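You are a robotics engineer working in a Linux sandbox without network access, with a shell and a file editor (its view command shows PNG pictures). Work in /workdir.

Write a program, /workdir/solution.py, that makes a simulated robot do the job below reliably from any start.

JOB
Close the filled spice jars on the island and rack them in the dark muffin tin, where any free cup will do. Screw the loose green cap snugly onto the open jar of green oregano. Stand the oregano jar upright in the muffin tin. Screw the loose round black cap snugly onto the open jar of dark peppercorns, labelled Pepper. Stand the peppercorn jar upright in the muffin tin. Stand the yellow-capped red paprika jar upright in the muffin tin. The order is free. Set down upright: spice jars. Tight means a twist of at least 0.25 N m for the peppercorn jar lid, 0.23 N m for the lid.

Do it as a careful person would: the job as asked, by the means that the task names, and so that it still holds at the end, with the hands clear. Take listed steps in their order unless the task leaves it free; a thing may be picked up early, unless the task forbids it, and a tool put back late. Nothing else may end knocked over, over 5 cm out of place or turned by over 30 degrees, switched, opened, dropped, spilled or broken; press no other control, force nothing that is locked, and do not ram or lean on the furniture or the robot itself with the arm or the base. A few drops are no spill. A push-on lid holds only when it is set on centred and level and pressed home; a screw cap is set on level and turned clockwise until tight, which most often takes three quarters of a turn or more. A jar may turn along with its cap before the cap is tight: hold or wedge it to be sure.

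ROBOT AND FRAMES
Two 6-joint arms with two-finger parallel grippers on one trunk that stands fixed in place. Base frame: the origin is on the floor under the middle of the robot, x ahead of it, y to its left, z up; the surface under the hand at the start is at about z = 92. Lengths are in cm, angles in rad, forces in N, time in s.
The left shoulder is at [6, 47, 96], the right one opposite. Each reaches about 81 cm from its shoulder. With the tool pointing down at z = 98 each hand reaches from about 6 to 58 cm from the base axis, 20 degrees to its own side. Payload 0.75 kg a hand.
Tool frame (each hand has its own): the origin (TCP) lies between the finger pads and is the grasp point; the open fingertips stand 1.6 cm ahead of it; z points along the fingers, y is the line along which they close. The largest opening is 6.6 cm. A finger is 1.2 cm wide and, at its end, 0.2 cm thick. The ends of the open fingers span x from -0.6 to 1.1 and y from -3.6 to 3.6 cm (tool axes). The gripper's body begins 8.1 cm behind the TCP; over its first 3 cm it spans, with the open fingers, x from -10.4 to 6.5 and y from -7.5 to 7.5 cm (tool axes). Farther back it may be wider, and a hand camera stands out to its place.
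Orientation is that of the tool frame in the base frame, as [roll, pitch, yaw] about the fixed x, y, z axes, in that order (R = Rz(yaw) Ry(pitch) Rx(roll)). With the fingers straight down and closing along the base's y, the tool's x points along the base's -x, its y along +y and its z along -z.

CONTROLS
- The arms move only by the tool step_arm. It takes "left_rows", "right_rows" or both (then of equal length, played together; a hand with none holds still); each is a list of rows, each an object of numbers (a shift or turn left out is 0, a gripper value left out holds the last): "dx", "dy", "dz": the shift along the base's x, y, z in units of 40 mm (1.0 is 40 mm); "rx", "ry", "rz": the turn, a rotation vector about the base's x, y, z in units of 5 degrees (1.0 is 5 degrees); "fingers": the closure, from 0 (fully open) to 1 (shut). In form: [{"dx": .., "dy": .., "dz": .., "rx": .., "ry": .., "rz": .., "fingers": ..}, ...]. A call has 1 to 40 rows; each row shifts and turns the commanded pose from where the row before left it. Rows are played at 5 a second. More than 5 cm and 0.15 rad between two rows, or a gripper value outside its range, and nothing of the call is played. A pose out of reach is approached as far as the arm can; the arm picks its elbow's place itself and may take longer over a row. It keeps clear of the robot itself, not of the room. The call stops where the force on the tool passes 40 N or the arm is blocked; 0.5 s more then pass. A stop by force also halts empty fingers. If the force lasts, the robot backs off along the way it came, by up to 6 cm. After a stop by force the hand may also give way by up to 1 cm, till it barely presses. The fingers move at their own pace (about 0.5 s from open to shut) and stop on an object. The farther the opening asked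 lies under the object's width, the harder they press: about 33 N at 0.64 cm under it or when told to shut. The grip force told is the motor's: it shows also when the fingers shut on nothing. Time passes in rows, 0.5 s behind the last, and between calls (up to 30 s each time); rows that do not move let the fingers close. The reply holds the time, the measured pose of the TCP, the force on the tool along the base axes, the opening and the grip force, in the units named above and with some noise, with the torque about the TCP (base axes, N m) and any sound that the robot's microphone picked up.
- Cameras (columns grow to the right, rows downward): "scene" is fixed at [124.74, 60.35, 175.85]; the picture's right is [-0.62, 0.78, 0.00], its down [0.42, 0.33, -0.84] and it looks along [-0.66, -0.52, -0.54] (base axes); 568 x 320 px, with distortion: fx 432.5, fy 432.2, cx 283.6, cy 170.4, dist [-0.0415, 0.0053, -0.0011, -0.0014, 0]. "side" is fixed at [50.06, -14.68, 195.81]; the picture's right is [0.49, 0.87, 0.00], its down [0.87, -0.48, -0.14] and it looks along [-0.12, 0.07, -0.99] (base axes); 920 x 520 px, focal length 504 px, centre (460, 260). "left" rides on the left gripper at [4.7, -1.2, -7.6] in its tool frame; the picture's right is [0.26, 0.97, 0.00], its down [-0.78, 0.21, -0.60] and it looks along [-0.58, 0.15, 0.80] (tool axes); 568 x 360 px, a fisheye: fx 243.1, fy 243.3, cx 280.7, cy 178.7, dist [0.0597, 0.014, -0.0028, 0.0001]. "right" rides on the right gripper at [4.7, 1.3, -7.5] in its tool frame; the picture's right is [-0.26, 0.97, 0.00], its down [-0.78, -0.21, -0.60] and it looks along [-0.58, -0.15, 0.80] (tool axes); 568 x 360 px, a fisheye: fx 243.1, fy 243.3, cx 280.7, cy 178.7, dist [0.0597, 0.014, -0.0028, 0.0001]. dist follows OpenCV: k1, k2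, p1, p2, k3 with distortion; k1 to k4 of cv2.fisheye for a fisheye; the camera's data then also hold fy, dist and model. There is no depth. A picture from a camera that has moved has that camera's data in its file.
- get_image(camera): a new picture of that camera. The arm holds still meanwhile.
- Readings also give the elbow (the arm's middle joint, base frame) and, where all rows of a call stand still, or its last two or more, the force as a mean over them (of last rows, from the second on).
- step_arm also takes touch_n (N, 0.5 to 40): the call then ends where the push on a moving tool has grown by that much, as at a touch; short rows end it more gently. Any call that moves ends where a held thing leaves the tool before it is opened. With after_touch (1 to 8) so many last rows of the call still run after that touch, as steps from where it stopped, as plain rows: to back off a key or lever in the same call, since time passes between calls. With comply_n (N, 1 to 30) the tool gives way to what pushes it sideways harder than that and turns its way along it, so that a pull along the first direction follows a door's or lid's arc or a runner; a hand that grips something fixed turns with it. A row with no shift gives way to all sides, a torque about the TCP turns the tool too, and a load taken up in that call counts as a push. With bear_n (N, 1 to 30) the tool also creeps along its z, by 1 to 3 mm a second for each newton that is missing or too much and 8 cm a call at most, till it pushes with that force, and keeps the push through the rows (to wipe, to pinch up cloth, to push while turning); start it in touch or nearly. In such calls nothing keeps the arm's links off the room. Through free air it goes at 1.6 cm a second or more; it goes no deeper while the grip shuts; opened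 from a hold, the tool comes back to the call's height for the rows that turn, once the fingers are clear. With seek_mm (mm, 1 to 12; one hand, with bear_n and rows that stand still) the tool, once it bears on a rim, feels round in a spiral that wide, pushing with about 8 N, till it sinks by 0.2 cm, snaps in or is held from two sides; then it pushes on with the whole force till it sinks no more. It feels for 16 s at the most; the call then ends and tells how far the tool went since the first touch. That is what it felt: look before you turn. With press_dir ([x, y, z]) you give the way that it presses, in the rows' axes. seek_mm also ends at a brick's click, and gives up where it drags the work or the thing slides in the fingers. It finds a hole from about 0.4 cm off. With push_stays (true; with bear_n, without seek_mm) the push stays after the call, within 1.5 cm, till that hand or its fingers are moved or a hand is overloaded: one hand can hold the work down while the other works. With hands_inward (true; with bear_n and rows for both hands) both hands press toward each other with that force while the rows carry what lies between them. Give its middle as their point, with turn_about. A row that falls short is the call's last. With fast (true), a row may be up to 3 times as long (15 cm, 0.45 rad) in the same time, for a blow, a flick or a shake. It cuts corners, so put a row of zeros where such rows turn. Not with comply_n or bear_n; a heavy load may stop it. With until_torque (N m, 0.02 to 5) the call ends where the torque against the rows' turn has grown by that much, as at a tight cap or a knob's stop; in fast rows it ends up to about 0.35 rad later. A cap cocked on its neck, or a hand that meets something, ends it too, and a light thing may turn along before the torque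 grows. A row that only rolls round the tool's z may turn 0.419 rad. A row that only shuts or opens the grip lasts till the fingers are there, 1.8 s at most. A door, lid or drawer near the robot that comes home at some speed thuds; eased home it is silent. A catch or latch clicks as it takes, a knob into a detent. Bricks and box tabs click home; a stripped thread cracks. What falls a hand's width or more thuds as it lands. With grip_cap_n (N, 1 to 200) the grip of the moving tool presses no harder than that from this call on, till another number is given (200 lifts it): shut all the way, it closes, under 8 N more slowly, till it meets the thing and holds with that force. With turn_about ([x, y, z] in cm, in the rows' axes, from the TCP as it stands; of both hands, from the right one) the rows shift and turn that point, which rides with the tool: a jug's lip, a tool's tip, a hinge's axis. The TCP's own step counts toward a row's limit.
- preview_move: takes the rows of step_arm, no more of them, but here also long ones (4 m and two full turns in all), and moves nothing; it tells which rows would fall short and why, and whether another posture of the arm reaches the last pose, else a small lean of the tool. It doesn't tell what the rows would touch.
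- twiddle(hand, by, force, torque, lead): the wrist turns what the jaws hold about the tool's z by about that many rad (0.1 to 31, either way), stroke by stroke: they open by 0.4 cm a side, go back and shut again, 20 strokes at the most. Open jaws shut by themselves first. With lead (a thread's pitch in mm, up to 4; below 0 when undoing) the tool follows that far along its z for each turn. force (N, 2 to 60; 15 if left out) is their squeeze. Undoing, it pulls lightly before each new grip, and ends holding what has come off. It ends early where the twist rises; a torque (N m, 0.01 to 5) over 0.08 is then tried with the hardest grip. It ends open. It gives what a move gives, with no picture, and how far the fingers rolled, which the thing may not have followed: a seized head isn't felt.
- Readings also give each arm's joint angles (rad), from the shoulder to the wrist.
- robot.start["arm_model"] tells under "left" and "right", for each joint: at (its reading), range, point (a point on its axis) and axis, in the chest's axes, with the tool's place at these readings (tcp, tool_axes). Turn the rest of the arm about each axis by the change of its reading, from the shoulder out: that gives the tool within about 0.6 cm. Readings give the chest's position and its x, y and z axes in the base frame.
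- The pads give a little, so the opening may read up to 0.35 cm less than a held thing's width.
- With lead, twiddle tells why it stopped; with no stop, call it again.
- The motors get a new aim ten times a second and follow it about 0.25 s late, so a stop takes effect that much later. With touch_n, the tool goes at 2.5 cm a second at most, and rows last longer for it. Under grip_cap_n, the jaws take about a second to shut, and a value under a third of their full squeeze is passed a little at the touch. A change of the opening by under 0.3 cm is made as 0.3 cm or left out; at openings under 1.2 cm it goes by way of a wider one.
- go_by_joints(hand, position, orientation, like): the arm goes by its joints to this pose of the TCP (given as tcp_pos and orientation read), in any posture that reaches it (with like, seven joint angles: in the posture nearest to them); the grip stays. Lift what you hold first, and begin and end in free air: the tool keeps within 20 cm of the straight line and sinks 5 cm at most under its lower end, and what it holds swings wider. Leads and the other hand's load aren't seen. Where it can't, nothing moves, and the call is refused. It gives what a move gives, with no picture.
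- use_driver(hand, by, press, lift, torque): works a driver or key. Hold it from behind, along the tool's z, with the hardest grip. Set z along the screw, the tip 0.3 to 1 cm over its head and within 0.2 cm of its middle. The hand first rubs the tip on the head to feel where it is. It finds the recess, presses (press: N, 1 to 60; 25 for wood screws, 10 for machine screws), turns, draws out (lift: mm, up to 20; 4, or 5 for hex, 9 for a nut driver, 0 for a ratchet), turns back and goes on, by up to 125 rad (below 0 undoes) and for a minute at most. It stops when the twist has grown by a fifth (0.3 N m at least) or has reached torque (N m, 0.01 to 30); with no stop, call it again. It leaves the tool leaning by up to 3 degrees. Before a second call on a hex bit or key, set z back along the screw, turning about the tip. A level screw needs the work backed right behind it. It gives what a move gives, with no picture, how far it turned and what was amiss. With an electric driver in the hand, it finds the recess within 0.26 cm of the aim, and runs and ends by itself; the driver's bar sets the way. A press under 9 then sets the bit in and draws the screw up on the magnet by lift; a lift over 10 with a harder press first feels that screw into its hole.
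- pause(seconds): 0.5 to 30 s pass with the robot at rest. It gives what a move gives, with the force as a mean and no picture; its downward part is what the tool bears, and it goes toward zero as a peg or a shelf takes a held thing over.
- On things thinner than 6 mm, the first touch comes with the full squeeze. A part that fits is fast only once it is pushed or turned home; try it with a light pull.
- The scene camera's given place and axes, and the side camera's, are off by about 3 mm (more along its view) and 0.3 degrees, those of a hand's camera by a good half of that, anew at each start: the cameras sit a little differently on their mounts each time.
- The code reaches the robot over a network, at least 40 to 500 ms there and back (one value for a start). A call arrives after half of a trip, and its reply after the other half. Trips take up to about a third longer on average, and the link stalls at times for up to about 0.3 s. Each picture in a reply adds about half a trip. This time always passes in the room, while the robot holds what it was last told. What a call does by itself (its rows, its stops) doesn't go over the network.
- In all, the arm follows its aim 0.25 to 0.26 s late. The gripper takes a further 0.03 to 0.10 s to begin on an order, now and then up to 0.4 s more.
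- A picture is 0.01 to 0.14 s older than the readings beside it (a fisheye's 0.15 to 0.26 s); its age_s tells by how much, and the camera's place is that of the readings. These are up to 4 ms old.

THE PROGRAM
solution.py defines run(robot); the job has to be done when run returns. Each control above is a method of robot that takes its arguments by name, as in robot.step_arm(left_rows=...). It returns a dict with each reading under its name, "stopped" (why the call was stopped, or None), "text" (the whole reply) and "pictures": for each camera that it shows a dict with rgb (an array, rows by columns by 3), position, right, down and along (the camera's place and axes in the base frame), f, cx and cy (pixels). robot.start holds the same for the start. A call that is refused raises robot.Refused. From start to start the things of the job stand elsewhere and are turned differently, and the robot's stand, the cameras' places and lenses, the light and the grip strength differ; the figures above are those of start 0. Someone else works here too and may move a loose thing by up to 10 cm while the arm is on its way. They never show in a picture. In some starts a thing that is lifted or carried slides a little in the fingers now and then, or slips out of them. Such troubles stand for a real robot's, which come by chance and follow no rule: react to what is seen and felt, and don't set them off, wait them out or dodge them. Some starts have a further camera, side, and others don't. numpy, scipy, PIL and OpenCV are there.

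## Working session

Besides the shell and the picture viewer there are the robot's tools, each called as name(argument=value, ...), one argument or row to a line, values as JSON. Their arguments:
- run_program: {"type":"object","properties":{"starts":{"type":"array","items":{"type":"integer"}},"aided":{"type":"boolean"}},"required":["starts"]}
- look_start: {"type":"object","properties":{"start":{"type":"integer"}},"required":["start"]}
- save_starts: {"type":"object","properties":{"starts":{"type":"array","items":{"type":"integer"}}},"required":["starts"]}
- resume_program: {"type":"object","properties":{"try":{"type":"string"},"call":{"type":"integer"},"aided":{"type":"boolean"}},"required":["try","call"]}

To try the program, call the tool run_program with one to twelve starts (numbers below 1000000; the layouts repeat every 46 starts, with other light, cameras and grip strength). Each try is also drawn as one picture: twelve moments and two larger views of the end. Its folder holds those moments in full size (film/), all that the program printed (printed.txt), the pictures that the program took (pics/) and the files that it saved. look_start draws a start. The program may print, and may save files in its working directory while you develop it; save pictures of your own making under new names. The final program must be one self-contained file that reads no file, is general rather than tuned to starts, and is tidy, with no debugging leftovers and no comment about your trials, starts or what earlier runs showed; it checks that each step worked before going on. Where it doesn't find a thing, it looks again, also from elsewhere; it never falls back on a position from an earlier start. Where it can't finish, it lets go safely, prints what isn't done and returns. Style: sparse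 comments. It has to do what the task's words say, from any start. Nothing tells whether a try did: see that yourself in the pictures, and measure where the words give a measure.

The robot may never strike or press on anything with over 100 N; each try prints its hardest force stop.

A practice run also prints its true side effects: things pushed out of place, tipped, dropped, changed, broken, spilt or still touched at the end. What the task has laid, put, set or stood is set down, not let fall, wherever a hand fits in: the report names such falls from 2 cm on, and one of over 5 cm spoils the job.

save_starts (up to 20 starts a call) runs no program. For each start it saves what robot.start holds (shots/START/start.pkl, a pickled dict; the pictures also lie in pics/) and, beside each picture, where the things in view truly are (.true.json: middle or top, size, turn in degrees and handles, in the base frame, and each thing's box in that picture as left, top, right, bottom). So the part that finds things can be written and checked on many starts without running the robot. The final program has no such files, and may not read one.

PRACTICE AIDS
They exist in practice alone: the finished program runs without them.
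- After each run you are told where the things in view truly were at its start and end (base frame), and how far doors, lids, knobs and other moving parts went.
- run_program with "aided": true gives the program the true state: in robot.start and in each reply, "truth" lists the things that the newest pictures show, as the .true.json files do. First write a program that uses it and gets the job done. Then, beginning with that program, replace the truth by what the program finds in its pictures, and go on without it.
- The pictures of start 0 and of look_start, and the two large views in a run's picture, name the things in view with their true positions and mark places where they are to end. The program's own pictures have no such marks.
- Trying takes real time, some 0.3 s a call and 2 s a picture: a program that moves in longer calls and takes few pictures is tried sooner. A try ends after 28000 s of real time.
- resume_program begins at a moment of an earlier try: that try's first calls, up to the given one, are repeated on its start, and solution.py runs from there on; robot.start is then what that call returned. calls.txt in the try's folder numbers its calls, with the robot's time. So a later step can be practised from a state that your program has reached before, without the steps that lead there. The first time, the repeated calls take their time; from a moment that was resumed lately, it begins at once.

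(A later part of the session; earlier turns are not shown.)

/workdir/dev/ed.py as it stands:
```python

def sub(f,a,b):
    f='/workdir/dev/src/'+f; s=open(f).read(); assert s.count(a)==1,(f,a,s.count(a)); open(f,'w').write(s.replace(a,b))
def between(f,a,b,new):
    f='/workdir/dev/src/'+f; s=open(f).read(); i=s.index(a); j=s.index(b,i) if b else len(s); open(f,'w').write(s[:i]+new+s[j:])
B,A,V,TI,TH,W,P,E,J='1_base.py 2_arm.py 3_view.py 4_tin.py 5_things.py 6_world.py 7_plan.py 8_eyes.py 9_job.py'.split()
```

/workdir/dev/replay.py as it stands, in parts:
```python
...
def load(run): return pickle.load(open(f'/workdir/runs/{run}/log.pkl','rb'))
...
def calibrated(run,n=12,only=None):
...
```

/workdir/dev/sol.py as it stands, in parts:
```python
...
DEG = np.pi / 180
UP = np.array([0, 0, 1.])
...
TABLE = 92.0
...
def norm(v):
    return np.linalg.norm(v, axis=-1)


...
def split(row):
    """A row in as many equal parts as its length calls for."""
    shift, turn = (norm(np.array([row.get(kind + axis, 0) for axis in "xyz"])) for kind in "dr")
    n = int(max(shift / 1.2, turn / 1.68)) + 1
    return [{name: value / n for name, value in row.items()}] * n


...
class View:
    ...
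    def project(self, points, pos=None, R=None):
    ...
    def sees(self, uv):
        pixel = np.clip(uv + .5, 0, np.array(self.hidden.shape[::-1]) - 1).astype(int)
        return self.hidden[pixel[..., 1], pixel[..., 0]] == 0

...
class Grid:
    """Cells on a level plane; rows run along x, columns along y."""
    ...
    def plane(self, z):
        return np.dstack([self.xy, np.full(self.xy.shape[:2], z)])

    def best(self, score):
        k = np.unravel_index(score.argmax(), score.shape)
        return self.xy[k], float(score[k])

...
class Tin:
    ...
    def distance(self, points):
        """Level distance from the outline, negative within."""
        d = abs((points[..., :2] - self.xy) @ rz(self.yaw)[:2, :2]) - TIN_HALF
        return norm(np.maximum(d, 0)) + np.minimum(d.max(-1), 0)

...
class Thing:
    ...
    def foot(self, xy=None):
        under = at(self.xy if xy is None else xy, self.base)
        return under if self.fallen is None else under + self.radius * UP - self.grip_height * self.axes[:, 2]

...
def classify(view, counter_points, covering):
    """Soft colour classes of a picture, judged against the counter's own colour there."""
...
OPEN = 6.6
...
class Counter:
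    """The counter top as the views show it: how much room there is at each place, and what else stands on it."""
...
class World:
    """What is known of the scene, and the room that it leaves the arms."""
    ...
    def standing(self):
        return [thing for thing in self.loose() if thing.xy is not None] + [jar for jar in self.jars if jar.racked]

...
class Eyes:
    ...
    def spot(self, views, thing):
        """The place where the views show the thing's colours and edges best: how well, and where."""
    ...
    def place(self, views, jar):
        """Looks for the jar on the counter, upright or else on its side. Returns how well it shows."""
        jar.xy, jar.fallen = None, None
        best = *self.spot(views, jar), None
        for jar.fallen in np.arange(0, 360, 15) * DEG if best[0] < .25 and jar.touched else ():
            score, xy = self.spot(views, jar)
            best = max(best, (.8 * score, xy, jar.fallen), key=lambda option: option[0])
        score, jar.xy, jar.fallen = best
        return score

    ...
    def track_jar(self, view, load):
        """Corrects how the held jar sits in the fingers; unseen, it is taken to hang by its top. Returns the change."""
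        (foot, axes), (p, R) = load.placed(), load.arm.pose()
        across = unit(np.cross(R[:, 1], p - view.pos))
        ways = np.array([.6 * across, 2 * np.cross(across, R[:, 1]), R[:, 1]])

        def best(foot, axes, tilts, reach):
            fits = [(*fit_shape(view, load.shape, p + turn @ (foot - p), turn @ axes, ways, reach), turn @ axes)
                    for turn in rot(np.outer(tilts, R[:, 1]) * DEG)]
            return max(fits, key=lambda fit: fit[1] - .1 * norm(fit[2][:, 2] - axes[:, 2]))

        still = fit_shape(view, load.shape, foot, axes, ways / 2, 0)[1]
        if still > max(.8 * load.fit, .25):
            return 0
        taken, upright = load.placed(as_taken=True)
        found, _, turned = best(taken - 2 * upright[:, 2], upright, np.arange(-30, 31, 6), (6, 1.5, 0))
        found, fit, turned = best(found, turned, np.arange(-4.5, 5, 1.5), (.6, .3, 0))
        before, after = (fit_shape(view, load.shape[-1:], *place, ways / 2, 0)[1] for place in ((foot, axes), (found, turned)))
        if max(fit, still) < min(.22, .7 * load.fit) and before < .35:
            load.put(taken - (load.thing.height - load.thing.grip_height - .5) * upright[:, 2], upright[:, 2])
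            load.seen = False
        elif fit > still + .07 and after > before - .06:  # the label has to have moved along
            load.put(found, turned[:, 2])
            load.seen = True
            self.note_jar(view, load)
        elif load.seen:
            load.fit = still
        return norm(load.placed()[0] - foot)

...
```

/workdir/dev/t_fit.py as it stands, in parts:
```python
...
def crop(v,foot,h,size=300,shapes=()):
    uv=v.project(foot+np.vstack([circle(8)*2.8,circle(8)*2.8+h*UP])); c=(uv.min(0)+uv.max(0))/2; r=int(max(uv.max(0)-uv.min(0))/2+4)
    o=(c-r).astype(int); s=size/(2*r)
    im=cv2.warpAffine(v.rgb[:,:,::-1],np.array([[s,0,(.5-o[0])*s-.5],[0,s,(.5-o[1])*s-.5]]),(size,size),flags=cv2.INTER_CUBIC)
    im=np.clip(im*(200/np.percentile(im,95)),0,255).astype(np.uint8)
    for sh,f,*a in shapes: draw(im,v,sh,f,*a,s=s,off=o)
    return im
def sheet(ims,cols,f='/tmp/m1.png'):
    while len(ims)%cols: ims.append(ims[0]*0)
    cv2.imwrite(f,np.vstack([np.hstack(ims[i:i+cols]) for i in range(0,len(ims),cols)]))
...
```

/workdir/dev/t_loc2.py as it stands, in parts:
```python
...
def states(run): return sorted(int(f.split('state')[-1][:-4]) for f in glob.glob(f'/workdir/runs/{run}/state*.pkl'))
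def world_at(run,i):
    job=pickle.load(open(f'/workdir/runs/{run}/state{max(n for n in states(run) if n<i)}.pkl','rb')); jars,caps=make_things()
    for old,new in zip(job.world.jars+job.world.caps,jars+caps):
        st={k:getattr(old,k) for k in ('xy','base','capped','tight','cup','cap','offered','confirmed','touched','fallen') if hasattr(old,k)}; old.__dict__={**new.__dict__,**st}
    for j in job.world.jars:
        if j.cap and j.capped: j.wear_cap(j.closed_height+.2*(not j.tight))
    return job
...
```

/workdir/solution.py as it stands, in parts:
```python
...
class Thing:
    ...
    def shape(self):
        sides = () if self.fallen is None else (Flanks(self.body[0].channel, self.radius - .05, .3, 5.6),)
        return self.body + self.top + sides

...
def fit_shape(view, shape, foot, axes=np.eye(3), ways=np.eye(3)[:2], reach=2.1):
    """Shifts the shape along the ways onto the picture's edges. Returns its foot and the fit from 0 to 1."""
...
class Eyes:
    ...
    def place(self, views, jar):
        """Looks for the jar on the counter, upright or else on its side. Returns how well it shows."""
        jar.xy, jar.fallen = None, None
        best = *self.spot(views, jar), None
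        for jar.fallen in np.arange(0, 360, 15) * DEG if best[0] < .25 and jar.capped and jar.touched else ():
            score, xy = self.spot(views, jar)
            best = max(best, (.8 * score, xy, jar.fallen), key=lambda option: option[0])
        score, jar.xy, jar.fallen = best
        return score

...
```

```bash
cd /workdir/dev; cat src/7_plan.py; cat trace.py
```

```text
# ---------------------------------------------------------------- planning

PAD = np.array([.25, 0, 0])  # where a held thing's axis crosses the pads, in the tool frame
STROKE = 90 * DEG
SEAT_TURN, FIRST_TURN = 145 * DEG, 190 * DEG  # how the hand is turned as it sets a cap on, and how far it then turns it
HOVER = 1.9  # of a carried thing over what is under it


class Stuck(Trouble):
    """Nothing that remains to be done can be planned."""


@dataclass(frozen=True)
class Grip:
    arm: Arm
    pitch: float
    turn: float = 0  # of the fingers' heading, from the arm's own
    higher: float = 0

    def pose(self, point, back=0.0):
        """The tool's pose with its pads on the point, or that far back from it."""
        R = aim(self.arm.heading(point) + self.turn, self.pitch)
        p = point + self.higher * UP - R @ (PAD + back * UP)
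        return self.arm.drawn_in(p, R) if back else (p, R)

    def facing(self, point, back):
        """A pose that far back from which the point is well in view."""
        p, R = replace(self, pitch=max(self.pitch, 55 * DEG)).pose(point, back)
        return p, rot(np.cross(R[:, 2], unit(point + self.higher * UP - R @ PAD - p))) @ R


@dataclass(frozen=True)
class LyingGrip:
    """A grip from above across a fallen jar, with the pitch that it has once the jar stands."""
    arm: Arm
    pitch: float
    turn: float  # about the jar's axis
    jar: Jar

    def axes(self):
        return rz(self.jar.fallen) @ rot([self.turn, 0, 0]) @ aim(0, DOWN + self.pitch)

    def shallow(self):
        """How far the pads stay short of the jar's axis, to keep the open fingertips off the counter."""
        R = self.axes()
        tips = (box((-.2, .95), (-3.5, 3.5), (1.6,)) - PAD) @ R[2]
        return max(0, (tips.min() + self.jar.radius - .35) / R[2, 2])

    def pose(self, point, back=0.0):
        R = self.axes()
        p = point - R @ (PAD + (back + self.shallow()) * UP)
        return self.arm.drawn_in(p, R) if back else (p, R)

    def facing(self, point, back):
        return Grip(self.arm, 70 * DEG).facing(point, back)


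@dataclass(frozen=True)
class Transfer:
    thing: Thing
    take: Grip
    give: Grip
    xy: np.ndarray
    cup: int
    cost: float


def steadying(arm):
    """The grip from the side that keeps a jar from turning."""
    return Grip(arm, 11 * DEG, higher=.5)


def near_look(thing):
    return 8.5 if isinstance(thing, Jar) else 5.5


class Planner:
    """Chooses hands, grips and places. A cost of infinity means that it cannot be done."""

    def __init__(self, world):
        self.world = world

    def pose_cost(self, arm, poses, skip, spare):
        cost, posts = 0, self.world.posts(skip)
        for pose in poses:
            q = arm.solve(*pose)
            if not arm.allows(q, -.08 * spare) or abs(q[3]) > min(1.05, 2 * abs(q[4]) + .05):
                return np.inf
            gap = self.world.clearance(arm_points(arm, q), posts)
            if gap < .8 + .4 * spare:
                return np.inf
            stretch = 8 * max(0, .9 - q[2]) + 20 * max(0, .72 - q[2]) + 3 * max(0, q[2] - 2.5)
            cost = max(cost, 2 * max(0, 2.4 - gap) + stretch + .7 * abs(q[3]))
        return cost

    def grip_cost(self, grip, thing, point, spare=1, skip=()):
        """Cost of holding the thing with its grip point there, of coming and going, and of lifting it from there."""
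        near, in_tin = near_look(thing), self.world.tin.distance(point) < 0
        lift = 0 if thing in self.world.caps or thing.fallen is not None else HOVER + (TIN_TOP - CUP_FLOOR) * in_tin
        poses = [grip.pose(point), grip.pose(point + lift * UP), grip.pose(point, near / 2), grip.pose(point, near)]
        if abs((poses[2][0] - poses[0][0]) @ poses[0][1][:, 1]) > .7:
            return np.inf
        return self.pose_cost(grip.arm, poses, [thing, *skip], spare) + .4 * abs(grip.turn)

    def best_grip(self, arm, pitch, thing, foot, spare=1, skip=()):
        best, point = (np.inf, None), foot + thing.grip_height * UP
        widest = 140 if pitch > 70 * DEG else 40
        for turn in sorted(np.arange(-widest, widest + 1, 20) * DEG, key=abs):
            if best[0] > .4 * abs(turn):
                grip = Grip(arm, pitch, turn)
                best = min(best, (self.grip_cost(grip, thing, point, spare, skip), grip), key=lambda pair: pair[0])
        return best

    def ways_to_take(self, thing):
        pitches = (90, 75, 60, 48, 36, 26) if isinstance(thing, Jar) else (90, 78, 66, 54)
        for arm, pitch in itertools.product(self.world.arms, pitches):
            if arm.reach(thing.xy) < 80:
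                cost, grip = self.best_grip(arm, pitch * DEG, thing, thing.foot(), 0)
                if grip:
                    yield cost + abs(pitch - (60 if isinstance(thing, Jar) else 90)) / 40, grip

    def ways_to_lift(self, jar, pitches=(14, 22, 32, 44, 56), shallowest=1.15):
        for arm, pitch, turn in itertools.product(self.world.arms, pitches, (0, -10, 10, -20, 20, -28, 28)):
            grip = LyingGrip(arm, pitch * DEG, turn * DEG, jar)
            cost = self.grip_cost(grip, jar, jar.grip_point(), 0) if grip.shallow() < shallowest else np.inf
            if cost < np.inf:
                yield cost + 3 * grip.shallow() + abs(pitch - 28) / 20, grip

    def way_cost(self, thing, take, give, xy, cup):
        """Cost of having to lift a jar over other things on its way."""
        arm, (p, R) = take.arm, take.pose(thing.grip_point())
        hover = at(xy, thing.grip_height + (TABLE if cup is None else TIN_TOP) + HOVER)
        start, goal = arm.solve(p + HOVER * UP, R), arm.solve(*give.pose(hover))
        least, load = 14, Load(thing, take, thing.foot(), (p, R))
        for _, rise, _ in self.world.ways(arm, start, goal, self.world.posts([thing]), load, BULGES[:9]):
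            least = min(least, rise)
            if least < 1:
                return 0
        return .6 * least

    def transfer(self, thing, places, takes=None, routed=True):
        """The cheapest carry to one of the places, each given as (cost, xy, cup)."""
        takes, best, routes = list(self.ways_to_take(thing)) if takes is None else takes, None, 0
        options = sorted(((a + b + (norm(xy - thing.xy) / 10 if cup is None else 0), take, xy, cup)
                          for (a, take), (b, xy, cup) in itertools.product(takes, places)), key=lambda option: option[0])
        for cost, take, xy, cup in options:
            if best and best.cost <= cost or routes > 16:
                break
            if take.arm.reach(xy) < 60 + 20 * np.cos(take.pitch):
                more, give = self.best_grip(take.arm, take.pitch, thing, at(xy, TABLE if cup is None else CUP_FLOOR))
                if give and (not best or cost + more < best.cost) and routed and isinstance(thing, Jar):
                    more, routes = more + self.way_cost(thing, take, give, xy, cup), routes + 1
                if give and (not best or cost + more < best.cost):
                    best = Transfer(thing, take, give, xy, cup, cost + more)
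        return best

    def has_room(self, thing, xy, spare=0):
        world = self.world
        good = (world.counter.grid.lookup(world.counter.room, xy) >= 3.5 + spare) & (world.tin.distance(xy) > 3 + spare)
        for post in world.posts([thing]):
            good &= norm(xy - post[:2]) > 5.5 + spare
        return good

    def spots(self, thing, cell=3):
        """Bare places on the counter for this thing."""
        xy = self.world.counter.grid.xy[::cell, ::cell].reshape(-1, 2)
        return xy[self.has_room(thing, xy, 2) & (xy[:, 0] < self.world.tin.x)]

    def free_cups(self):
        """The empty cups as places; the longer the way to them over the tin, the more they cost."""
        tin, taken = self.world.tin, [jar.cup for jar in self.world.jars]
        cups = tin.place(CUPS)[:, :2]
        over_tin = (tin.distance(cups[:, None] - np.arange(30)[:, None] * [1, 0]) < 0).sum(1)
        reach = np.min([arm.reach(cups) for arm in self.world.arms], 0)
        return [(max(0, over_tin[k] - 7) / 4, cups[k], k) for k in range(len(cups)) if k not in taken and reach[k] < 79]

    def cups_for(self, jar, later):
        """The cups that the jar can be stood in, each with its cost, which counts the later jars too, and the grip's."""
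        world, home = self.world, (jar.xy, jar.base, jar.cup)
        for cost, xy, cup in sorted(self.free_cups(), key=lambda place: place[0]):
            ease = min(self.best_grip(arm, pitch * DEG, jar, at(xy, CUP_FLOOR), 1.5, world.loose())[0]
                       for arm, pitch in itertools.product(world.arms, (60, 48, 36, 26)))
            if ease < np.inf:
                jar.xy, jar.base, jar.cup = xy, CUP_FLOOR, cup
                onward = self.outlook(later)
                jar.xy, jar.base, jar.cup = home
                yield cost + onward, ease, xy, cup

    def outlook(self, jars):
        """The cost of racking these jars."""
        least = 15 * len(jars)
        for cost, ease, _, _ in self.cups_for(jars[0], jars[1:]) if jars else ():
            least = min(least, cost + ease)
            if least < 1.5 * len(jars):
                break
        return least

    def to_tin(self, jar):
        """The next carry that brings the jar into the tin, or to where a hand can do so."""
        cups = list(self.cups_for(jar, [other for other in self.world.jars if other is not jar and not other.racked]))
        cups = [(cost - min(option[0] for option in cups), xy, cup) for cost, _, xy, cup in cups]
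        best = self.transfer(jar, cups)
        if best and best.cost < 6:
            return best
        home, takes, relays = jar.xy, list(self.ways_to_take(jar)), []
        spots = self.spots(jar, 4)
        spots = spots[norm(spots - home) > 6]
        for arm in self.world.arms:
            ease = abs(arm.reach(spots) - 55) / 10 + norm(spots - home) / 12
            for xy in spots[np.argsort(ease)[:6]]:
                jar.xy = xy
                onward = self.transfer(jar, cups, [way for way in self.ways_to_take(jar) if way[1].arm is arm])
                jar.xy = home
                if onward:
                    relays.append((onward.cost + 3, xy, None))
        relay = self.transfer(jar, relays, takes)
        return min(filter(None, (best, relay)), key=lambda plan: plan.cost, default=None)

    def twist_grip(self, arm, xy):
        """The screwing hand at mid-stroke, with its narrow side to the steadying hand."""
        return Grip(arm, DOWN, wrap(self.world.other(arm).heading(xy) - arm.heading(xy)))

    def station_cost(self, arm, jar, xy, spare):
        """Cost of closing the jar at xy with this arm from above and the other one from the side."""
        holder, middle = self.world.other(arm), self.twist_grip(arm, xy)
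        if not (26 < arm.reach(xy) < 49.2 - spare and 40 < holder.reach(xy) < 78 - spare):
            return np.inf
        hold, top = at(xy, TABLE + jar.grip_height), at(xy, TABLE + jar.closed_height + .6)
        side = [steadying(holder).pose(hold, back) for back in (0, 4, 8)]
        above = [replace(middle, turn=middle.turn + k * STROKE / 2).pose(top) for k in (-1, 0, 1)]
        cost = self.pose_cost(holder, side, [jar, jar.cap], spare)
        return cost + self.pose_cost(arm, above, [jar], spare) if cost < np.inf else cost

    def seat_cost(self, arm, jar, xy, spare):
        """Cost of capping the jar at xy with this arm, and of tightening it there or elsewhere."""
        if not 26 < arm.reach(xy) < 50.5 - spare:
            return np.inf
        top = at(xy, TABLE + jar.closed_height + .6)
        poses = [Grip(arm, DOWN, SEAT_TURN - turn).pose(top) for turn in np.linspace(0, FIRST_TURN, 5)]
        cost = self.pose_cost(arm, poses, [jar, jar.cap], spare)
        return cost + min(7, *(self.station_cost(either, jar, xy, spare) for either in self.world.arms))

    def to_close(self, jar):
        """For the next step in closing the jar: its cost, the screwing arm, and the carry that comes first, if any."""
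        best, takes = (np.inf, None, None), list(self.ways_to_take(jar))
        cost_at, toll = (self.station_cost, 4) if jar.capped else (self.seat_cost, 8)
        for arm in self.world.arms:
            fetch = 0 if jar.capped or self.cap_grip(arm, jar.cap) else 3 + max(0, arm.reach(jar.cap.xy) - 55) / 5
            best = min(best, (cost_at(arm, jar, jar.xy, 0) + fetch, arm, None), key=lambda option: option[0])
            if best[0] > toll + fetch:
                spots = sorted(self.spots(jar, 2), key=lambda xy: norm(xy - jar.xy))
                places = ((cost_at(arm, jar, xy, 1.5), xy, None) for xy in spots)
                plan = self.transfer(jar, list(itertools.islice((p for p in places if p[0] < np.inf), 40)), takes)
                if plan:
                    best = min(best, (plan.cost + toll + fetch, arm, plan), key=lambda option: option[0])
        return best

    def cap_grip(self, arm, cap):
        return self.best_grip(arm, DOWN, cap, cap.foot(), 0)[1]

    def within_reach(self, arm, cap):
        """A carry that brings the cap to where this arm can take it from above, or else nearer to there."""
        spots = sorted(self.spots(cap, 2), key=lambda xy: norm(xy - cap.xy))
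        near = (xy for xy in spots if arm.reach(xy) < 54 and self.best_grip(arm, DOWN, cap, at(xy, TABLE))[1])
        places = [(abs(arm.reach(xy) - 48) / 6, xy, None) for xy in itertools.islice(near, 15)]
        nearer = [(arm.reach(xy) / 3, xy, None) for xy in spots if arm.reach(xy) < arm.reach(cap.xy) - 4]
        return self.transfer(cap, places) or self.transfer(cap, nearer)

    def to_stand(self, jar):
        """The step that stands a fallen jar up, or else one that draws it to where that can be done."""
        home, takes = jar.xy, sorted(self.ways_to_lift(jar), key=lambda way: way[0])
        plan = self.transfer(jar, [(0, xy, None) for xy in self.spots(jar, 2)], takes[:8])
        if plan:
            return "carry", plan
        grips = [grip for _, grip in sorted(self.ways_to_lift(jar, (0, -16, -32), 1.5), key=lambda way: way[0])[:4]]
        body = np.array(jar.posts())[:, :2]
        for shift in np.vstack([length * circle(16)[:, :2] for length in (6, 10, 15)]):
            swept = body + np.linspace(.4, 1, 4)[:, None, None] * shift
            if self.has_room(jar, swept).all():
                jar.xy = home + shift
                easy = min((cost for cost, _ in self.ways_to_lift(jar)), default=np.inf) < 3
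                jar.xy = home
                for grip in grips if easy else ():
                    if all(self.grip_cost(grip, jar, jar.grip_point(home + k * shift), 0) < np.inf for k in (.3, .65, 1)):
                        return "draw", grip, home + shift
        return None

    def make_room(self, jar):
        """A carry that takes the nearest other thing away from a jar for which there is no plan."""
        others = [t for t in self.world.standing() if t is not jar and t.base == TABLE and t.fallen is None]
        for other in sorted(others, key=lambda thing: norm(thing.xy - jar.xy)):
            places = [(max(0, 25 - norm(xy - jar.xy)) / 2, xy, None) for xy in self.spots(other) if norm(xy - other.xy) > 6]
            plan = self.transfer(other, places)
            if plan:
                return plan
        return None

    def next_step(self):
        """What to do now: the name of one of the job's methods, and its arguments."""
        todo = [jar for jar in self.world.jars if not jar.racked and jar.xy is not None]
        upright = [jar for jar in todo if jar.fallen is None]
        for jar in todo:
            step = jar not in upright and self.to_stand(jar)
            if step:
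                return step
        for jar in upright:
            plan = jar.tight and self.to_tin(jar)
            if plan:
                return "carry", plan
        options = [(*self.to_close(jar), jar) for jar in upright if not jar.tight and (jar.capped or jar.cap.xy is not None)]
        for cost, arm, plan, jar in sorted(options, key=lambda option: option[0] - 4 * option[3].capped):
            if arm is None:
                continue
            if plan:
                return "carry", plan
            if jar.capped:
                return "tighten", arm, jar
            if self.cap_grip(arm, jar.cap):
                return "cap", arm, jar
            plan = self.within_reach(arm, jar.cap)
            if plan:
                return "carry", plan
        for jar in todo:
            plan = self.make_room(jar)
            if plan:
                return "carry", plan
        raise Stuck("no way was found to go on")




def tstr(*keys):
    return ' '.join('%s(%.1f,%.1f,%.1f y%d t%s)' % (t['name'][:3] + t['name'][-3:], *t['centre'], t['yaw'], t.get('tilt')) for t in LOG.truth or [] if any(k in t['name'] for k in keys or ('lid', 'jar')))
def ncall(): return len(LOG.log) - 1 + OFFSET
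OFFSET = 0
def _wrap(cls, name, after):
    f = getattr(cls, name)
    def g(self, *a, **k):
        r = f(self, *a, **k); after(self, r, *a, **k); return r
    setattr(cls, name, g)
import sys as _sys, types as _types
_sys.modules['solmod'] = _m = _types.ModuleType('solmod')
for _k, _v in list(globals().items()):
    if isinstance(_v, type) and _v.__module__ == __name__: _v.__module__ = 'solmod'; setattr(_m, _k, _v)
def save_state(job):
    import pickle
    rb = job.link.robot; job.link.robot = None; pickle.dump(job, open('state%d.pkl' % ncall(), 'wb')); job.link.robot = rb
def load_state(robot, run, n):
    global OFFSET
    import pickle
    job = pickle.load(open('/workdir/runs/%s/state%d.pkl' % (run, n), 'rb')); job.link.robot = robot; OFFSET = n
    jars, caps = make_things()
    for old, new in zip(job.world.jars + job.world.caps, jars + caps):
        state = {k: getattr(old, k) for k in ('xy', 'base', 'capped', 'tight', 'cup', 'cap', 'offered', 'confirmed', 'touched', 'fallen') if hasattr(old, k)}; h = old.height
        old.__dict__ = {**new.__dict__, **state}
    for j in job.world.jars:
        if j.cap and j.capped: j.wear_cap(j.closed_height + .2 * (not j.tight))
    for c in job.eyes.cameras.values(): c.__dict__.setdefault('counter_shade', None)
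    return job
def _step(self, r):
    a = r[1]
    if r[0] == 'draw': return print('#%d' % ncall(), 'draw%s%d/%d>%d,%d' % (a.arm.name[0], round(a.pitch / DEG), round(a.turn / DEG), *r[2]), end=' ')
    if r[0] == 'carry' and a.thing.fallen is not None: print('UP(%d,%d y%d t%d)' % (*a.thing.xy, a.thing.fallen / DEG, round(a.take.turn / DEG)), end='')
    print('#%d' % ncall(), '%s%s%d%s' % (a.thing.name[:3], a.take.arm.name[0].upper(), round(a.take.pitch / DEG), '>%d,%d' % tuple(a.xy) if a.cup is None else '=%d' % a.cup) if r[0] == 'carry' else r[0][0].upper() + a.name[0] + r[2].name[:3], end=' ')
_wrap(Planner, 'next_step', _step)
def _surv(self, r):
    import pickle
    pickle.dump(({n: c.errors for n, c in self.cameras.items()}, (self.world.tin.x, self.world.tin.y, self.world.tin.yaw)), open('cal.pkl', 'wb'))
_wrap(Eyes, 'survey', _surv)
_ostep = Job.step
def _jstep(self): save_state(self); _ostep(self)
Job.step = _jstep

_oinit = Trouble.__init__
def _tinit(self, *a): _oinit(self, *a); print('!#%d' % ncall(), end=' ')
Trouble.__init__ = _tinit

def note(*a):
    with open('details.txt', 'a') as f: print('#%d' % ncall(), *a, file=f)
def tnear(thing, xy=None):
    T = [t for t in LOG.truth or [] if ('lid' in t['name'] if 'cap' in thing.name else t['name'].endswith('jar'))]
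    return min(T, key=lambda t: norm(np.array(t['centre'][:2]) - (thing.xy if xy is None else xy)), default=None)
def terr(thing):
    t = tnear(thing); return None if t is None else (thing.xy - t['centre'][:2]).round(2)
_wrap(Eyes, 'locate', lambda s, r, v, t: note('loc', t.name[:3], 'd%.0f' % norm(v.pos - t.grip_point()), 'shift %.2f' % r, 'err', terr(t), '' if t.fallen is None else 'yaw %.1f' % (t.fallen / DEG)))
def _ml(s, r, v, l):
    foot, axes = l.placed(); t = tnear(l.thing, foot[:2]); half = {'pap': 5, 'ore': 5, 'pep': 6.15, 'gre': .9, 'bla': 1.1}[l.thing.name[:3]]
    note('load', l.thing.name[:3], 'moved %.2f fit %.2f' % (r, l.fit), 'foot', foot.round(1), 't%d' % (np.arccos(min(1, axes[2, 2])) / DEG), t and 'err %s t%d' % ((foot + half * axes[:, 2] - t['centre']).round(1), t['tilt']), 'o%.2f' % l.arm.opening())
    if r > .4: print('~%.1f%s' % (r, '' if l.seen else '?'), end=' ')
_wrap(Eyes, 'track_cap', _ml); _wrap(Eyes, 'track_jar', _ml)
def _seat(s, r, g, j, aside, deeper):
    t, c = tnear(j), tnear(j.cap, j.xy); note('seat', j.name[:3], r, aside, t and (np.subtract(c['centre'], t['centre']).round(1), c['tilt'], t['tilt'])); print('S' if r else 's', end=' ')
_wrap(Job, 'seat', _seat)
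def _stands(s, r, v, j):
    cup = at(s.world.tin.place(CUPS[j.cup]), j.base); foot, fit = fit_shape(s.clear_view(v, j, j.xy), j.top, cup); t = tnear(j)
    note('stands', j.name[:3], r, '%.2f' % fit, (foot - cup)[:2], t and (t['centre'], t['tilt']))
_wrap(Eyes, 'stands', _stands)
def _sn(s, r, a, w):
    L = LOG.log; i = max(k for k in range(len(L)) if 'until_torque' in L[k][1])
    note('snug', r, ['%.0f:%.2f' % (x[2][a.name + '_joint angles'][6] / DEG, x[2][a.name + '_moment'][2]) for x in L[i - 1:]])
_wrap(Job, 'snug', _sn)
_wrap(Eyes, 'spot', lambda s, r, v, t: t.fallen is None and note('spot', t.name[:3], '%.2f' % r[0], r[1]))
_wrap(Eyes, 'place', lambda s, r, v, t: note('place', t.name[:3], '%.2f' % r, t.xy, t.fallen and round(t.fallen / DEG)))
_wrap(Job, 'grasp', lambda s, r, a, t: note('grasp', t.name[:3], a.opening()))
_rinit = Replan.__init__
def _ri(self, *a): _rinit(self, *a); print('replan', end=' ')
Replan.__init__ = _ri
_wrap(Eyes, 'tin_in', lambda s, r, v: note('tin', len(v), '%.1f' % norm(r.corners() - s.world.tin.corners()).max()))
```

```bash
cd /workdir/dev; cat > t_lie2.py <<'EOF'
# lying OPEN jars: place scores at searches
from t_loc2 import *
def mini(run,i,V,tin,arms):
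    if states(run): return world_at(run,i).eyes
    W=World(list(arms.values())); W.tin=tin; views=[V[k] for k in sorted(V) if k<=49 and k<=30]
    pts=Grid(tin.xy-30,tin.xy+30,1).plane(TABLE).reshape(-1,3)
    for v in views: classify(v,pts[abs(tin.distance(pts)-6)<4],[tin])
    W.counter=Counter(views,tin); E=Eyes.__new__(Eyes); E.world=W
    return E
def case(run,i,kind):
    L,tin,arms,cams,V=calibrated(run,only=set(range(i-24,i+1))); E=mini(run,i,V,tin,arms); W=E.world; jar=[j for j in W.jars if j.name[:3]==kind][0]
    ks=[k for k in V if i-24<=k<=i]; first=max(k for k in ks if V[k].camera.name=='scene'); ks=[k for k in ks if k>=first-1]; vs=[V[k] for k in ks]
    jar.xy=None; jar.touched=True
    for v in vs: classify(v,W.counter.points,W.standing())
    t=[t for v in vs for t in v.truth or [] if t['name'].endswith('jar') and ('pep' in t['name'])==(kind=='pep') and t['tilt']>70]
    return E,jar,vs,t[0] if t else None
if __name__=='__main__':
  ims=[]
  for run,i,kind in [a.split(':') for a in sys.argv[1:]]:
    i=int(i); E,jar,vs,t=case(run,i,kind)
    up=E.spot(vs,jar); sc={}
    for jar.fallen in np.arange(0,360,15)*DEG:
        s,xy=E.spot(vs,jar); sc[round(jar.fallen/DEG)]=(s,xy)
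    top=sorted(sc.items(),key=lambda kv:-kv[1][0])[:5]
    print(run,i,kind,'true',t['centre'][:2],t['yaw'],'upright %.2f'%up[0],up[1],'|',*['%d:%.2f%s'%(a,s,None if xy is None else xy.round(0)) for a,(s,xy) in top],flush=True)
    c=np.array(t['centre'])
    for v in sorted([v for v in vs if v.sees(v.project(c[None]))[0]],key=lambda v:norm(v.pos-c))[:3]:
        jar.fallen,(s,jar.xy)=top[0][0]*DEG,top[0][1]
        ims.append(crop(v,c-6*UP,12,280,[(jar.shape,jar.foot(),jar.axes)] if jar.xy is not None else []))
    del E,vs
  sheet(ims,6)
EOF
rm -f /tmp/m1.png; ulimit -v 2500000; timeout 550 python t_lie2.py 028_start12:93:ore 028_start21:93:ore 028_start21:132:pep 028_start22:96:ore 032_start25:387:ore 032_start25:408:ore 2>&1 | tail -20
```

```text
028_start12 93 ore true [36.6, 24.1] 170.0 upright 0.05 None | 0:0.05None 15:0.05None 30:0.05None 45:0.05None 60:0.05None
Traceback (most recent call last):
  File "/workdir/dev/t_lie2.py", line 20, in <module>
    i=int(i); E,jar,vs,t=case(run,i,kind)
                         ~~~~^^^^^^^^^^^^
  File "/workdir/dev/t_lie2.py", line 11, in case
    L,tin,arms,cams,V=calibrated(run,only=set(range(i-24,i+1))); E=mini(run,i,V,tin,arms); W=E.world; jar=[j for j in W.jars if j.name[:3]==kind][0]
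                                                                   ~~~~^^^^^^^^^^^^^^^^^^
  File "/workdir/dev/t_lie2.py", line 4, in mini
    if states(run): return world_at(run,i).eyes
                           ~~~~~~~~^^^^^^^
  File "/workdir/dev/t_loc2.py", line 6, in world_at
    job=pickle.load(open(f'/workdir/runs/{run}/state{max(n for n in states(run) if n<i)}.pkl','rb')); jars,caps=make_things()
                                                     ~~~^^^^^^^^^^^^^^^^^^^^^^^^^^^^^^^
ValueError: max() iterable argument is empty
```

```bash
cd /workdir/dev; sed -i 's/if states(run): return world_at(run,i).eyes/if any(n<i for n in states(run)): return world_at(run,i).eyes/' t_lie2.py; rm -f /tmp/m1.png; ulimit -v 2500000; timeout 550 python t_lie2.py 028_start12:93:ore 028_start21:93:ore 028_start21:132:pep 028_start22:96:ore 032_start25:387:ore 032_start25:408:ore 2>&1 | tail -20
```

```text
028_start12 93 ore true [36.6, 24.1] 170.0 upright 0.05 None | 0:0.05None 15:0.05None 30:0.05None 45:0.05None 60:0.05None
028_start21 93 ore true [48.3, 62.5] -70.0 upright 0.05 None | 0:0.05None 15:0.05None 30:0.05None 45:0.05None 60:0.05None
028_start21 132 pep true [45.6, 25.2] -135.0 upright 0.06 [37.82 39.78] | 285:0.20[36. 39.] 270:0.19[36. 39.] 300:0.18[36. 39.] 315:0.17[36. 38.] 255:0.15[36. 38.]
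028_start22 96 ore true [47.0, 13.8] 46.0 upright 0.05 None | 0:0.05None 15:0.05None 30:0.05None 45:0.05None 60:0.05None
032_start25 387 ore true [29.9, 13.9] 57.0 upright 0.05 None | 0:0.05None 15:0.05None 30:0.05None 45:0.05None 60:0.05None
032_start25 408 ore true [29.9, 13.9] 57.0 upright 0.05 None | 0:0.05None 15:0.05None 30:0.05None 45:0.05None 60:0.05None
```

View /tmp/m1.png

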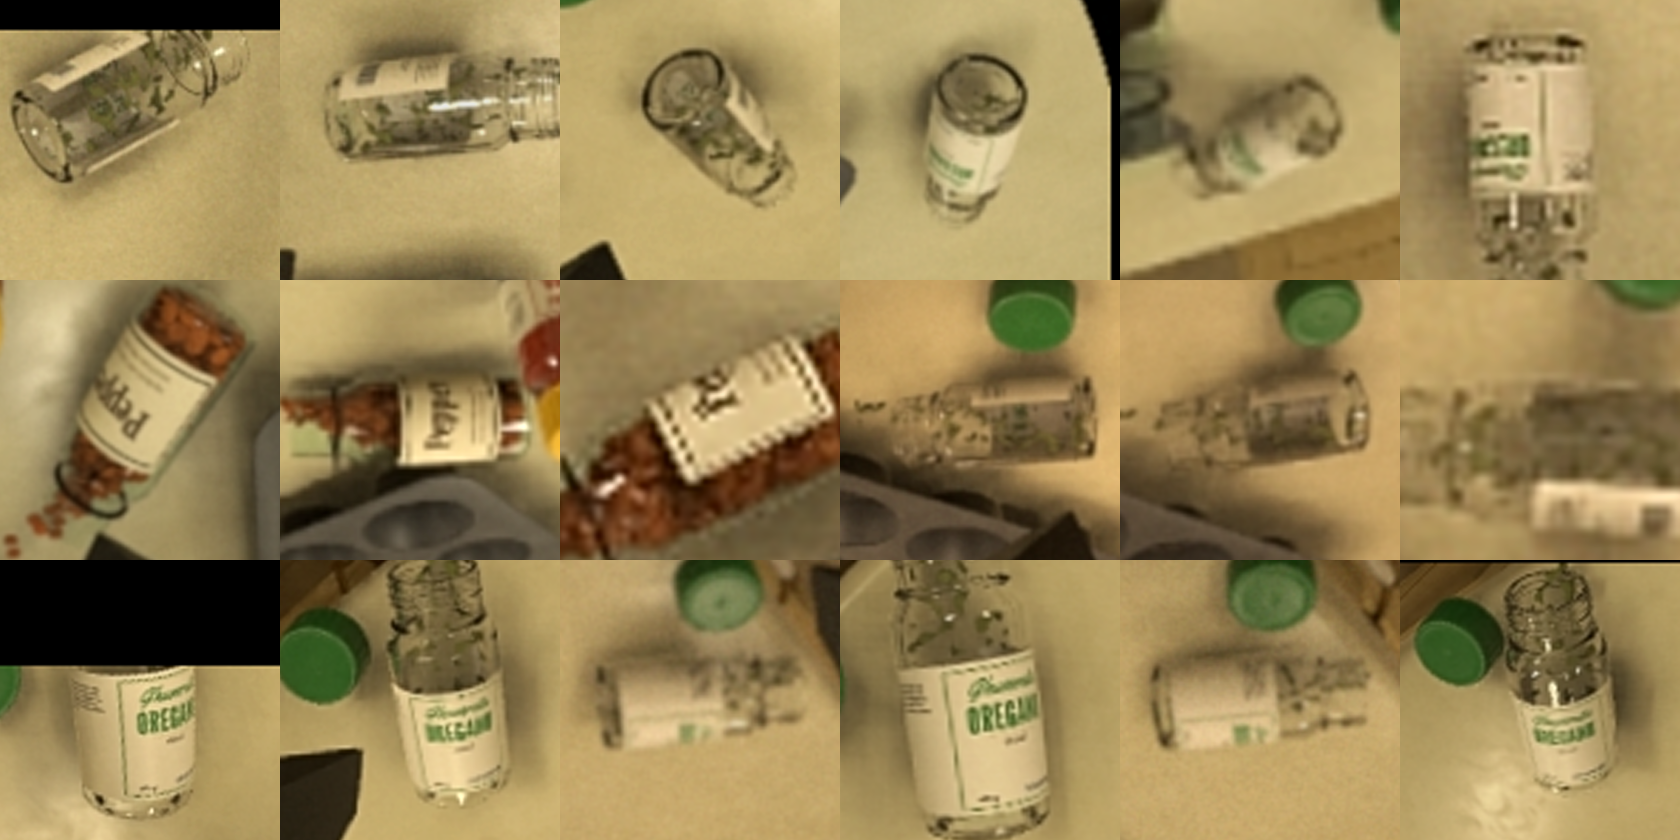

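```bash
cd /workdir/dev; python - <<'EOF'
import sys; sys.path.insert(0,'/workdir/dev')
from ed import *
sub(E,"if best[0] < .25 and jar.touched else ():","if best[0] < .25 and jar.capped and jar.touched else ():")
sub(E,'''Looks for the jar on the counter, upright or else on its side. Returns''','''Looks for the jar on the counter: upright or else, if it is capped, on its side. Returns''')
EOF
cat src/[1-9]_*.py > sol.py; awk 'length>120{print FILENAME": "FNR": "length}' src/*.py | wc -l;  awk 'length>125{print FILENAME": "FNR": "length}' src/*.py; python -m pyflakes sol.py 2>&1 | head; cat build.sh; cat logger.py
```

```text
16
src/8_eyes.py: 279: 127
python3.13: No module named pyflakes
#!/bin/bash
# build.sh [extra files]: dev build (with logger); build.sh final
cd /workdir
if [ "$1" = final ]; then cat dev/src/[1-9]_*.py > solution.py; else cat dev/src/[1-9]_*.py "$@" dev/logger.py > solution.py; fi
cat dev/src/[1-9]_*.py > dev/sol.py
python -c "import ast;ast.parse(open('solution.py').read())"


import pickle as _pk, traceback as _tb, time as _time
np.set_printoptions(precision=2, suppress=True, linewidth=170)
_run = run
class _Log:
    def __init__(s, robot):
        s._r = robot; s.start = robot.start; s.Refused = robot.Refused; s.log = [('start', {}, robot.start)]; s.truth = robot.start.get('truth')
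    def __getattr__(s, name):
        def f(**k):
            r = getattr(s._r, name)(**k); s.log.append((name, k, r)); s.truth = r.get('truth') or s.truth
            for l in r['text'].split('\n'):
                if not l.startswith(('left_', 'right_', 'chest', 'clock', 'taken', 'head')) and 'joints allow' not in l and 'torque grew' not in l and 'stops so far' not in l and 'out of reach' not in l and l.strip(): print('   #%d' % (len(s.log) - 1), name, l[:75])
            return r
        return f
def run(robot):
    global LOG
    LOG = r = _Log(robot)
    try: _run(r)
    except Exception: print(''.join(l + '\n' for l in _tb.format_exc().split('\n') if l.strip(' ~^'))[-900:])
    finally:
        _pk.dump(r.log, open('log.pkl', 'wb')); print('calls', len(r.log), 'pictures', sum(n == 'get_image' for n, _, _ in r.log), 'cpu %.0f' % _time.process_time())
```

```bash
cd /workdir/dev; ulimit -v 2500000; timeout 560 python t_track.py 2>&1 | tail -15
```

```text
026_start26 #64 papC true 1.7 est 1.8 chg 1.8 fit0 0.67 fit 0.66 seen 1 o4.39 tilt 1/1 
026_start28 #360 pepC true -0.1 est -0.0 chg 0.5 fit0 0.47 fit 0.47 seen 1 o4.52 tilt 0/2 
026_start30 #254 pep true 0.8 est 0.9 chg 0.9 fit0 0.49 fit 0.56 seen 1 o4.47 tilt 0/1 
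026_start32 #138 papC true 3.5 est 3.4 chg 3.5 fit0 0.60 fit 0.56 seen 1 o3.74 tilt 2/7 
026_start32 #636 oreC true 0.8 est 0.4 chg 0.5 fit0 0.64 fit 0.61 seen 1 o4.09 tilt 3/4 
031_start14 #289 papC true -0.0 est -0.2 chg 1.0 fit0 0.65 fit 0.66 seen 1 o4.00 tilt 12/11 
031_start25 #238 pepC true -0.1 est -0.0 chg 0.9 fit0 0.61 fit 0.49 seen 1 o4.46 tilt 1/5 
031_start25 #518 oreC true 0.5 est 0.4 chg 0.5 fit0 0.71 fit 0.70 seen 1 o4.09 tilt 3/3 
031_start33 #162 papC true 1.9 est 1.8 chg 1.8 fit0 0.67 fit 0.71 seen 1 o4.12 tilt 1/2 
031_start40 #97 papC true 0.2 est 0.1 chg 0.5 fit0 0.61 fit 0.57 seen 1 o3.94 tilt 1/2 
031_start40 #103 papC true 0.1 est 0.1 chg 0.6 fit0 0.61 fit 0.64 seen 1 o3.91 tilt 5/4 
031_start7 #68 papC true 2.2 est 2.1 chg 2.1 fit0 0.62 fit 0.56 seen 1 o4.11 tilt 1/3 
032_start25 #289 pepC true 0.6 est 0.0 chg 0.0 fit0 0.51 fit 0.19 seen 1 o4.39 tilt 1/1 BAD
032_start25 #291 pepC true 0.5 est 0.6 chg 0.6 fit0 0.51 fit 0.46 seen 1 o4.39 tilt 1/1 
032_start7 #624 pepC true 0.2 est 0.4 chg 0.4 fit0 0.56 fit 0.56 seen 1 o4.41 tilt 4/4 
```

```bash
cd /workdir/dev; cat t_track.py; ls trk | wc -l; ls trk | tail -3
```

```text
# replays the jar tracker: t_track.py [pattern]
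from replay import *
import types,sol
def replay(f,jit=0,pick=None):
    st,cal,seqs=pickle.load(open(f,'rb')); rows=[]
    class R_: start=st
    link=Link(R_); arms=[Arm(link,n) for n in('left','right')]; W=World(arms); E=Eyes(link,W)
    for n,e in cal.items():
        if n in E.cameras: E.cameras[n].errors=e
    for a in arms: a.zero=cal[a.name][:6]
    for s in seqs if pick is None else [s for s in seqs if any(x[0]==pick for x in s['frames'])]:
        W.tin=Tin(*s['tin']); jar=[j for j in make_things()[0] if j.name[:3]==s['kind']][0]
        if s['capped'] and jar.cap: jar.wear_cap(jar.closed_height+.2*(not s['tight']))
        rel0=None
        for k,(i,c,pic,rd,T) in enumerate(s['frames']):
            link.last=rd; arm=arms[c=='right']; v=View(pic,E.cameras[c]); v.rgb=pic['rgb']; p,R=arm.pose()
            T=[t for t in T or [] if t['name'].endswith('jar')]; t=min(T,key=lambda t:norm(t['centre']-p),default=None)
            rel=None if t is None or norm(t['centre']-p)>8 else t['centre'][2]-p[2]
            if k==0:
                foot=at(p+R@PAD,TABLE)+jit; g=Grip(arm,0); found,fit=fit_shape(v,jar.shape,foot,jar.axes,np.eye(3),(.75,.75,.45))
                arm.load=load=Load(jar,g,found if fit>.25 else foot,(p,R)); E.note_jar(v,load); rel0=rel; fit0=load.fit; continue
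            if arm.opening()<2*jar.radius-1.2: break
            r=E.track_jar(v,load)
            if k==1 and rel is not None and rel0 is not None and abs(rel-rel0)<.35: rel0=rel
            est=(load.placed(True)[0]-load.placed()[0])[2]
            rows.append((os.path.basename(f)[:-4],i,s['kind']+'C'*s['capped'],np.nan if rel is None or rel0 is None else rel0-rel,est,r,fit0,load.fit,load.seen,arm.opening(),t and t['tilt'],np.degrees(np.arccos(min(1,load.placed()[1][2,2]))),getattr(load,'dbg',None)))
    return rows
if __name__=='__main__':
    rows=[r for f in sorted(glob.glob('trk/%s.pkl'%(sys.argv[1] if len(sys.argv)>1 else '*'))) for r in replay(f)]
    pickle.dump(rows,open('/tmp/trk.pkl','wb'))
    A=np.array([r[3:8] for r in rows],float); err=abs(A[:,0]-A[:,1]); print(len(rows),'err>.6:',(err>.6).sum(),'>1:',(err>1).sum(),'fit0',np.percentile(A[:,3],[0,2,10,50]))
    last=None
    for r,e in zip(rows,err):
        if (e>.6 and last!=(r[0],r[2],round(e))) or r[5]>.4: print('%s #%d %s true %.1f est %.1f chg %.1f fit0 %.2f fit %.2f seen %d o%.2f tilt %s/%.0f'%r[:12],'BAD'*bool(e>.6))
        last=(r[0],r[2],round(e)) if e>.6 else None
36
032_start36.pkl
032_start44.pkl
032_start7.pkl
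```

```bash
cd /workdir/dev; python - <<'EOF'
import pickle, numpy as np
rows=pickle.load(open('/tmp/trk.pkl','rb'))
A=np.array([r[3:8] for r in rows],float); err=abs(A[:,0]-A[:,1]); print(len(rows),'err>.6:',(err>.6).sum(),'>1:',(err>1).sum())
for r,e in zip(rows,err):
    if e>.6: print('%s #%d %s true %.1f est %.1f chg %.1f fit0 %.2f fit %.2f seen %d o%.2f tilt %s/%.0f'%r[:12])
EOF
python - <<'EOF'
import sys; sys.path.insert(0,'/workdir/dev')
from ed import *
sub(E,'''        before, after = (fit_shape(view, load.shape[-1:], *place, ways / 2, 0)[1] for place in ((foot, axes), (found, turned)))
''','''        label = load.shape[-1:]
        before, after = (fit_shape(view, label, *place, ways / 2, 0)[1] for place in ((foot, axes), (found, turned)))
''')
EOF
./build.sh dev/trace.py; tail -3 /workdir/solution.py | cut -c1-100; grep -c x_move /workdir/solution.py
```

```text
2434 err>.6: 9 >1: 0
025_start10 #73 papC true 1.9 est 2.7 chg 2.8 fit0 0.62 fit 0.58 seen 1 o4.10 tilt 1/9
025_start10 #75 papC true 2.0 est 2.8 chg 0.0 fit0 0.62 fit 0.31 seen 1 o4.10 tilt 10/4
025_start16 #74 papC true 0.0 est 0.6 chg 0.0 fit0 0.56 fit 0.41 seen 1 o4.22 tilt 4/7
025_start16 #76 papC true -0.0 est 0.6 chg 0.0 fit0 0.56 fit 0.27 seen 1 o4.22 tilt 5/8
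025_start16 #80 papC true 0.0 est 0.6 chg 0.0 fit0 0.56 fit 0.20 seen 1 o4.22 tilt 5/8
025_start2 #107 papC true 0.7 est 0.0 chg 0.0 fit0 0.65 fit 0.50 seen 1 o4.13 tilt 1/0
025_start2 #109 papC true 0.7 est 0.1 chg 0.2 fit0 0.65 fit 0.62 seen 1 o4.09 tilt 1/0
025_start2 #117 papC true 0.7 est 0.1 chg 0.0 fit0 0.65 fit 0.48 seen 1 o4.09 tilt 1/0
032_start25 #289 pepC true 0.6 est 0.0 chg 0.0 fit0 0.51 fit 0.19 seen 1 o4.39 tilt 1/1
    except Exception: print(''.join(l + '\n' for l in _tb.format_exc().split('\n') if l.strip(' ~^')
    finally:
        _pk.dump(r.log, open('log.pkl', 'wb')); print('calls', len(r.log), 'pictures', sum(n == 'get
0
```

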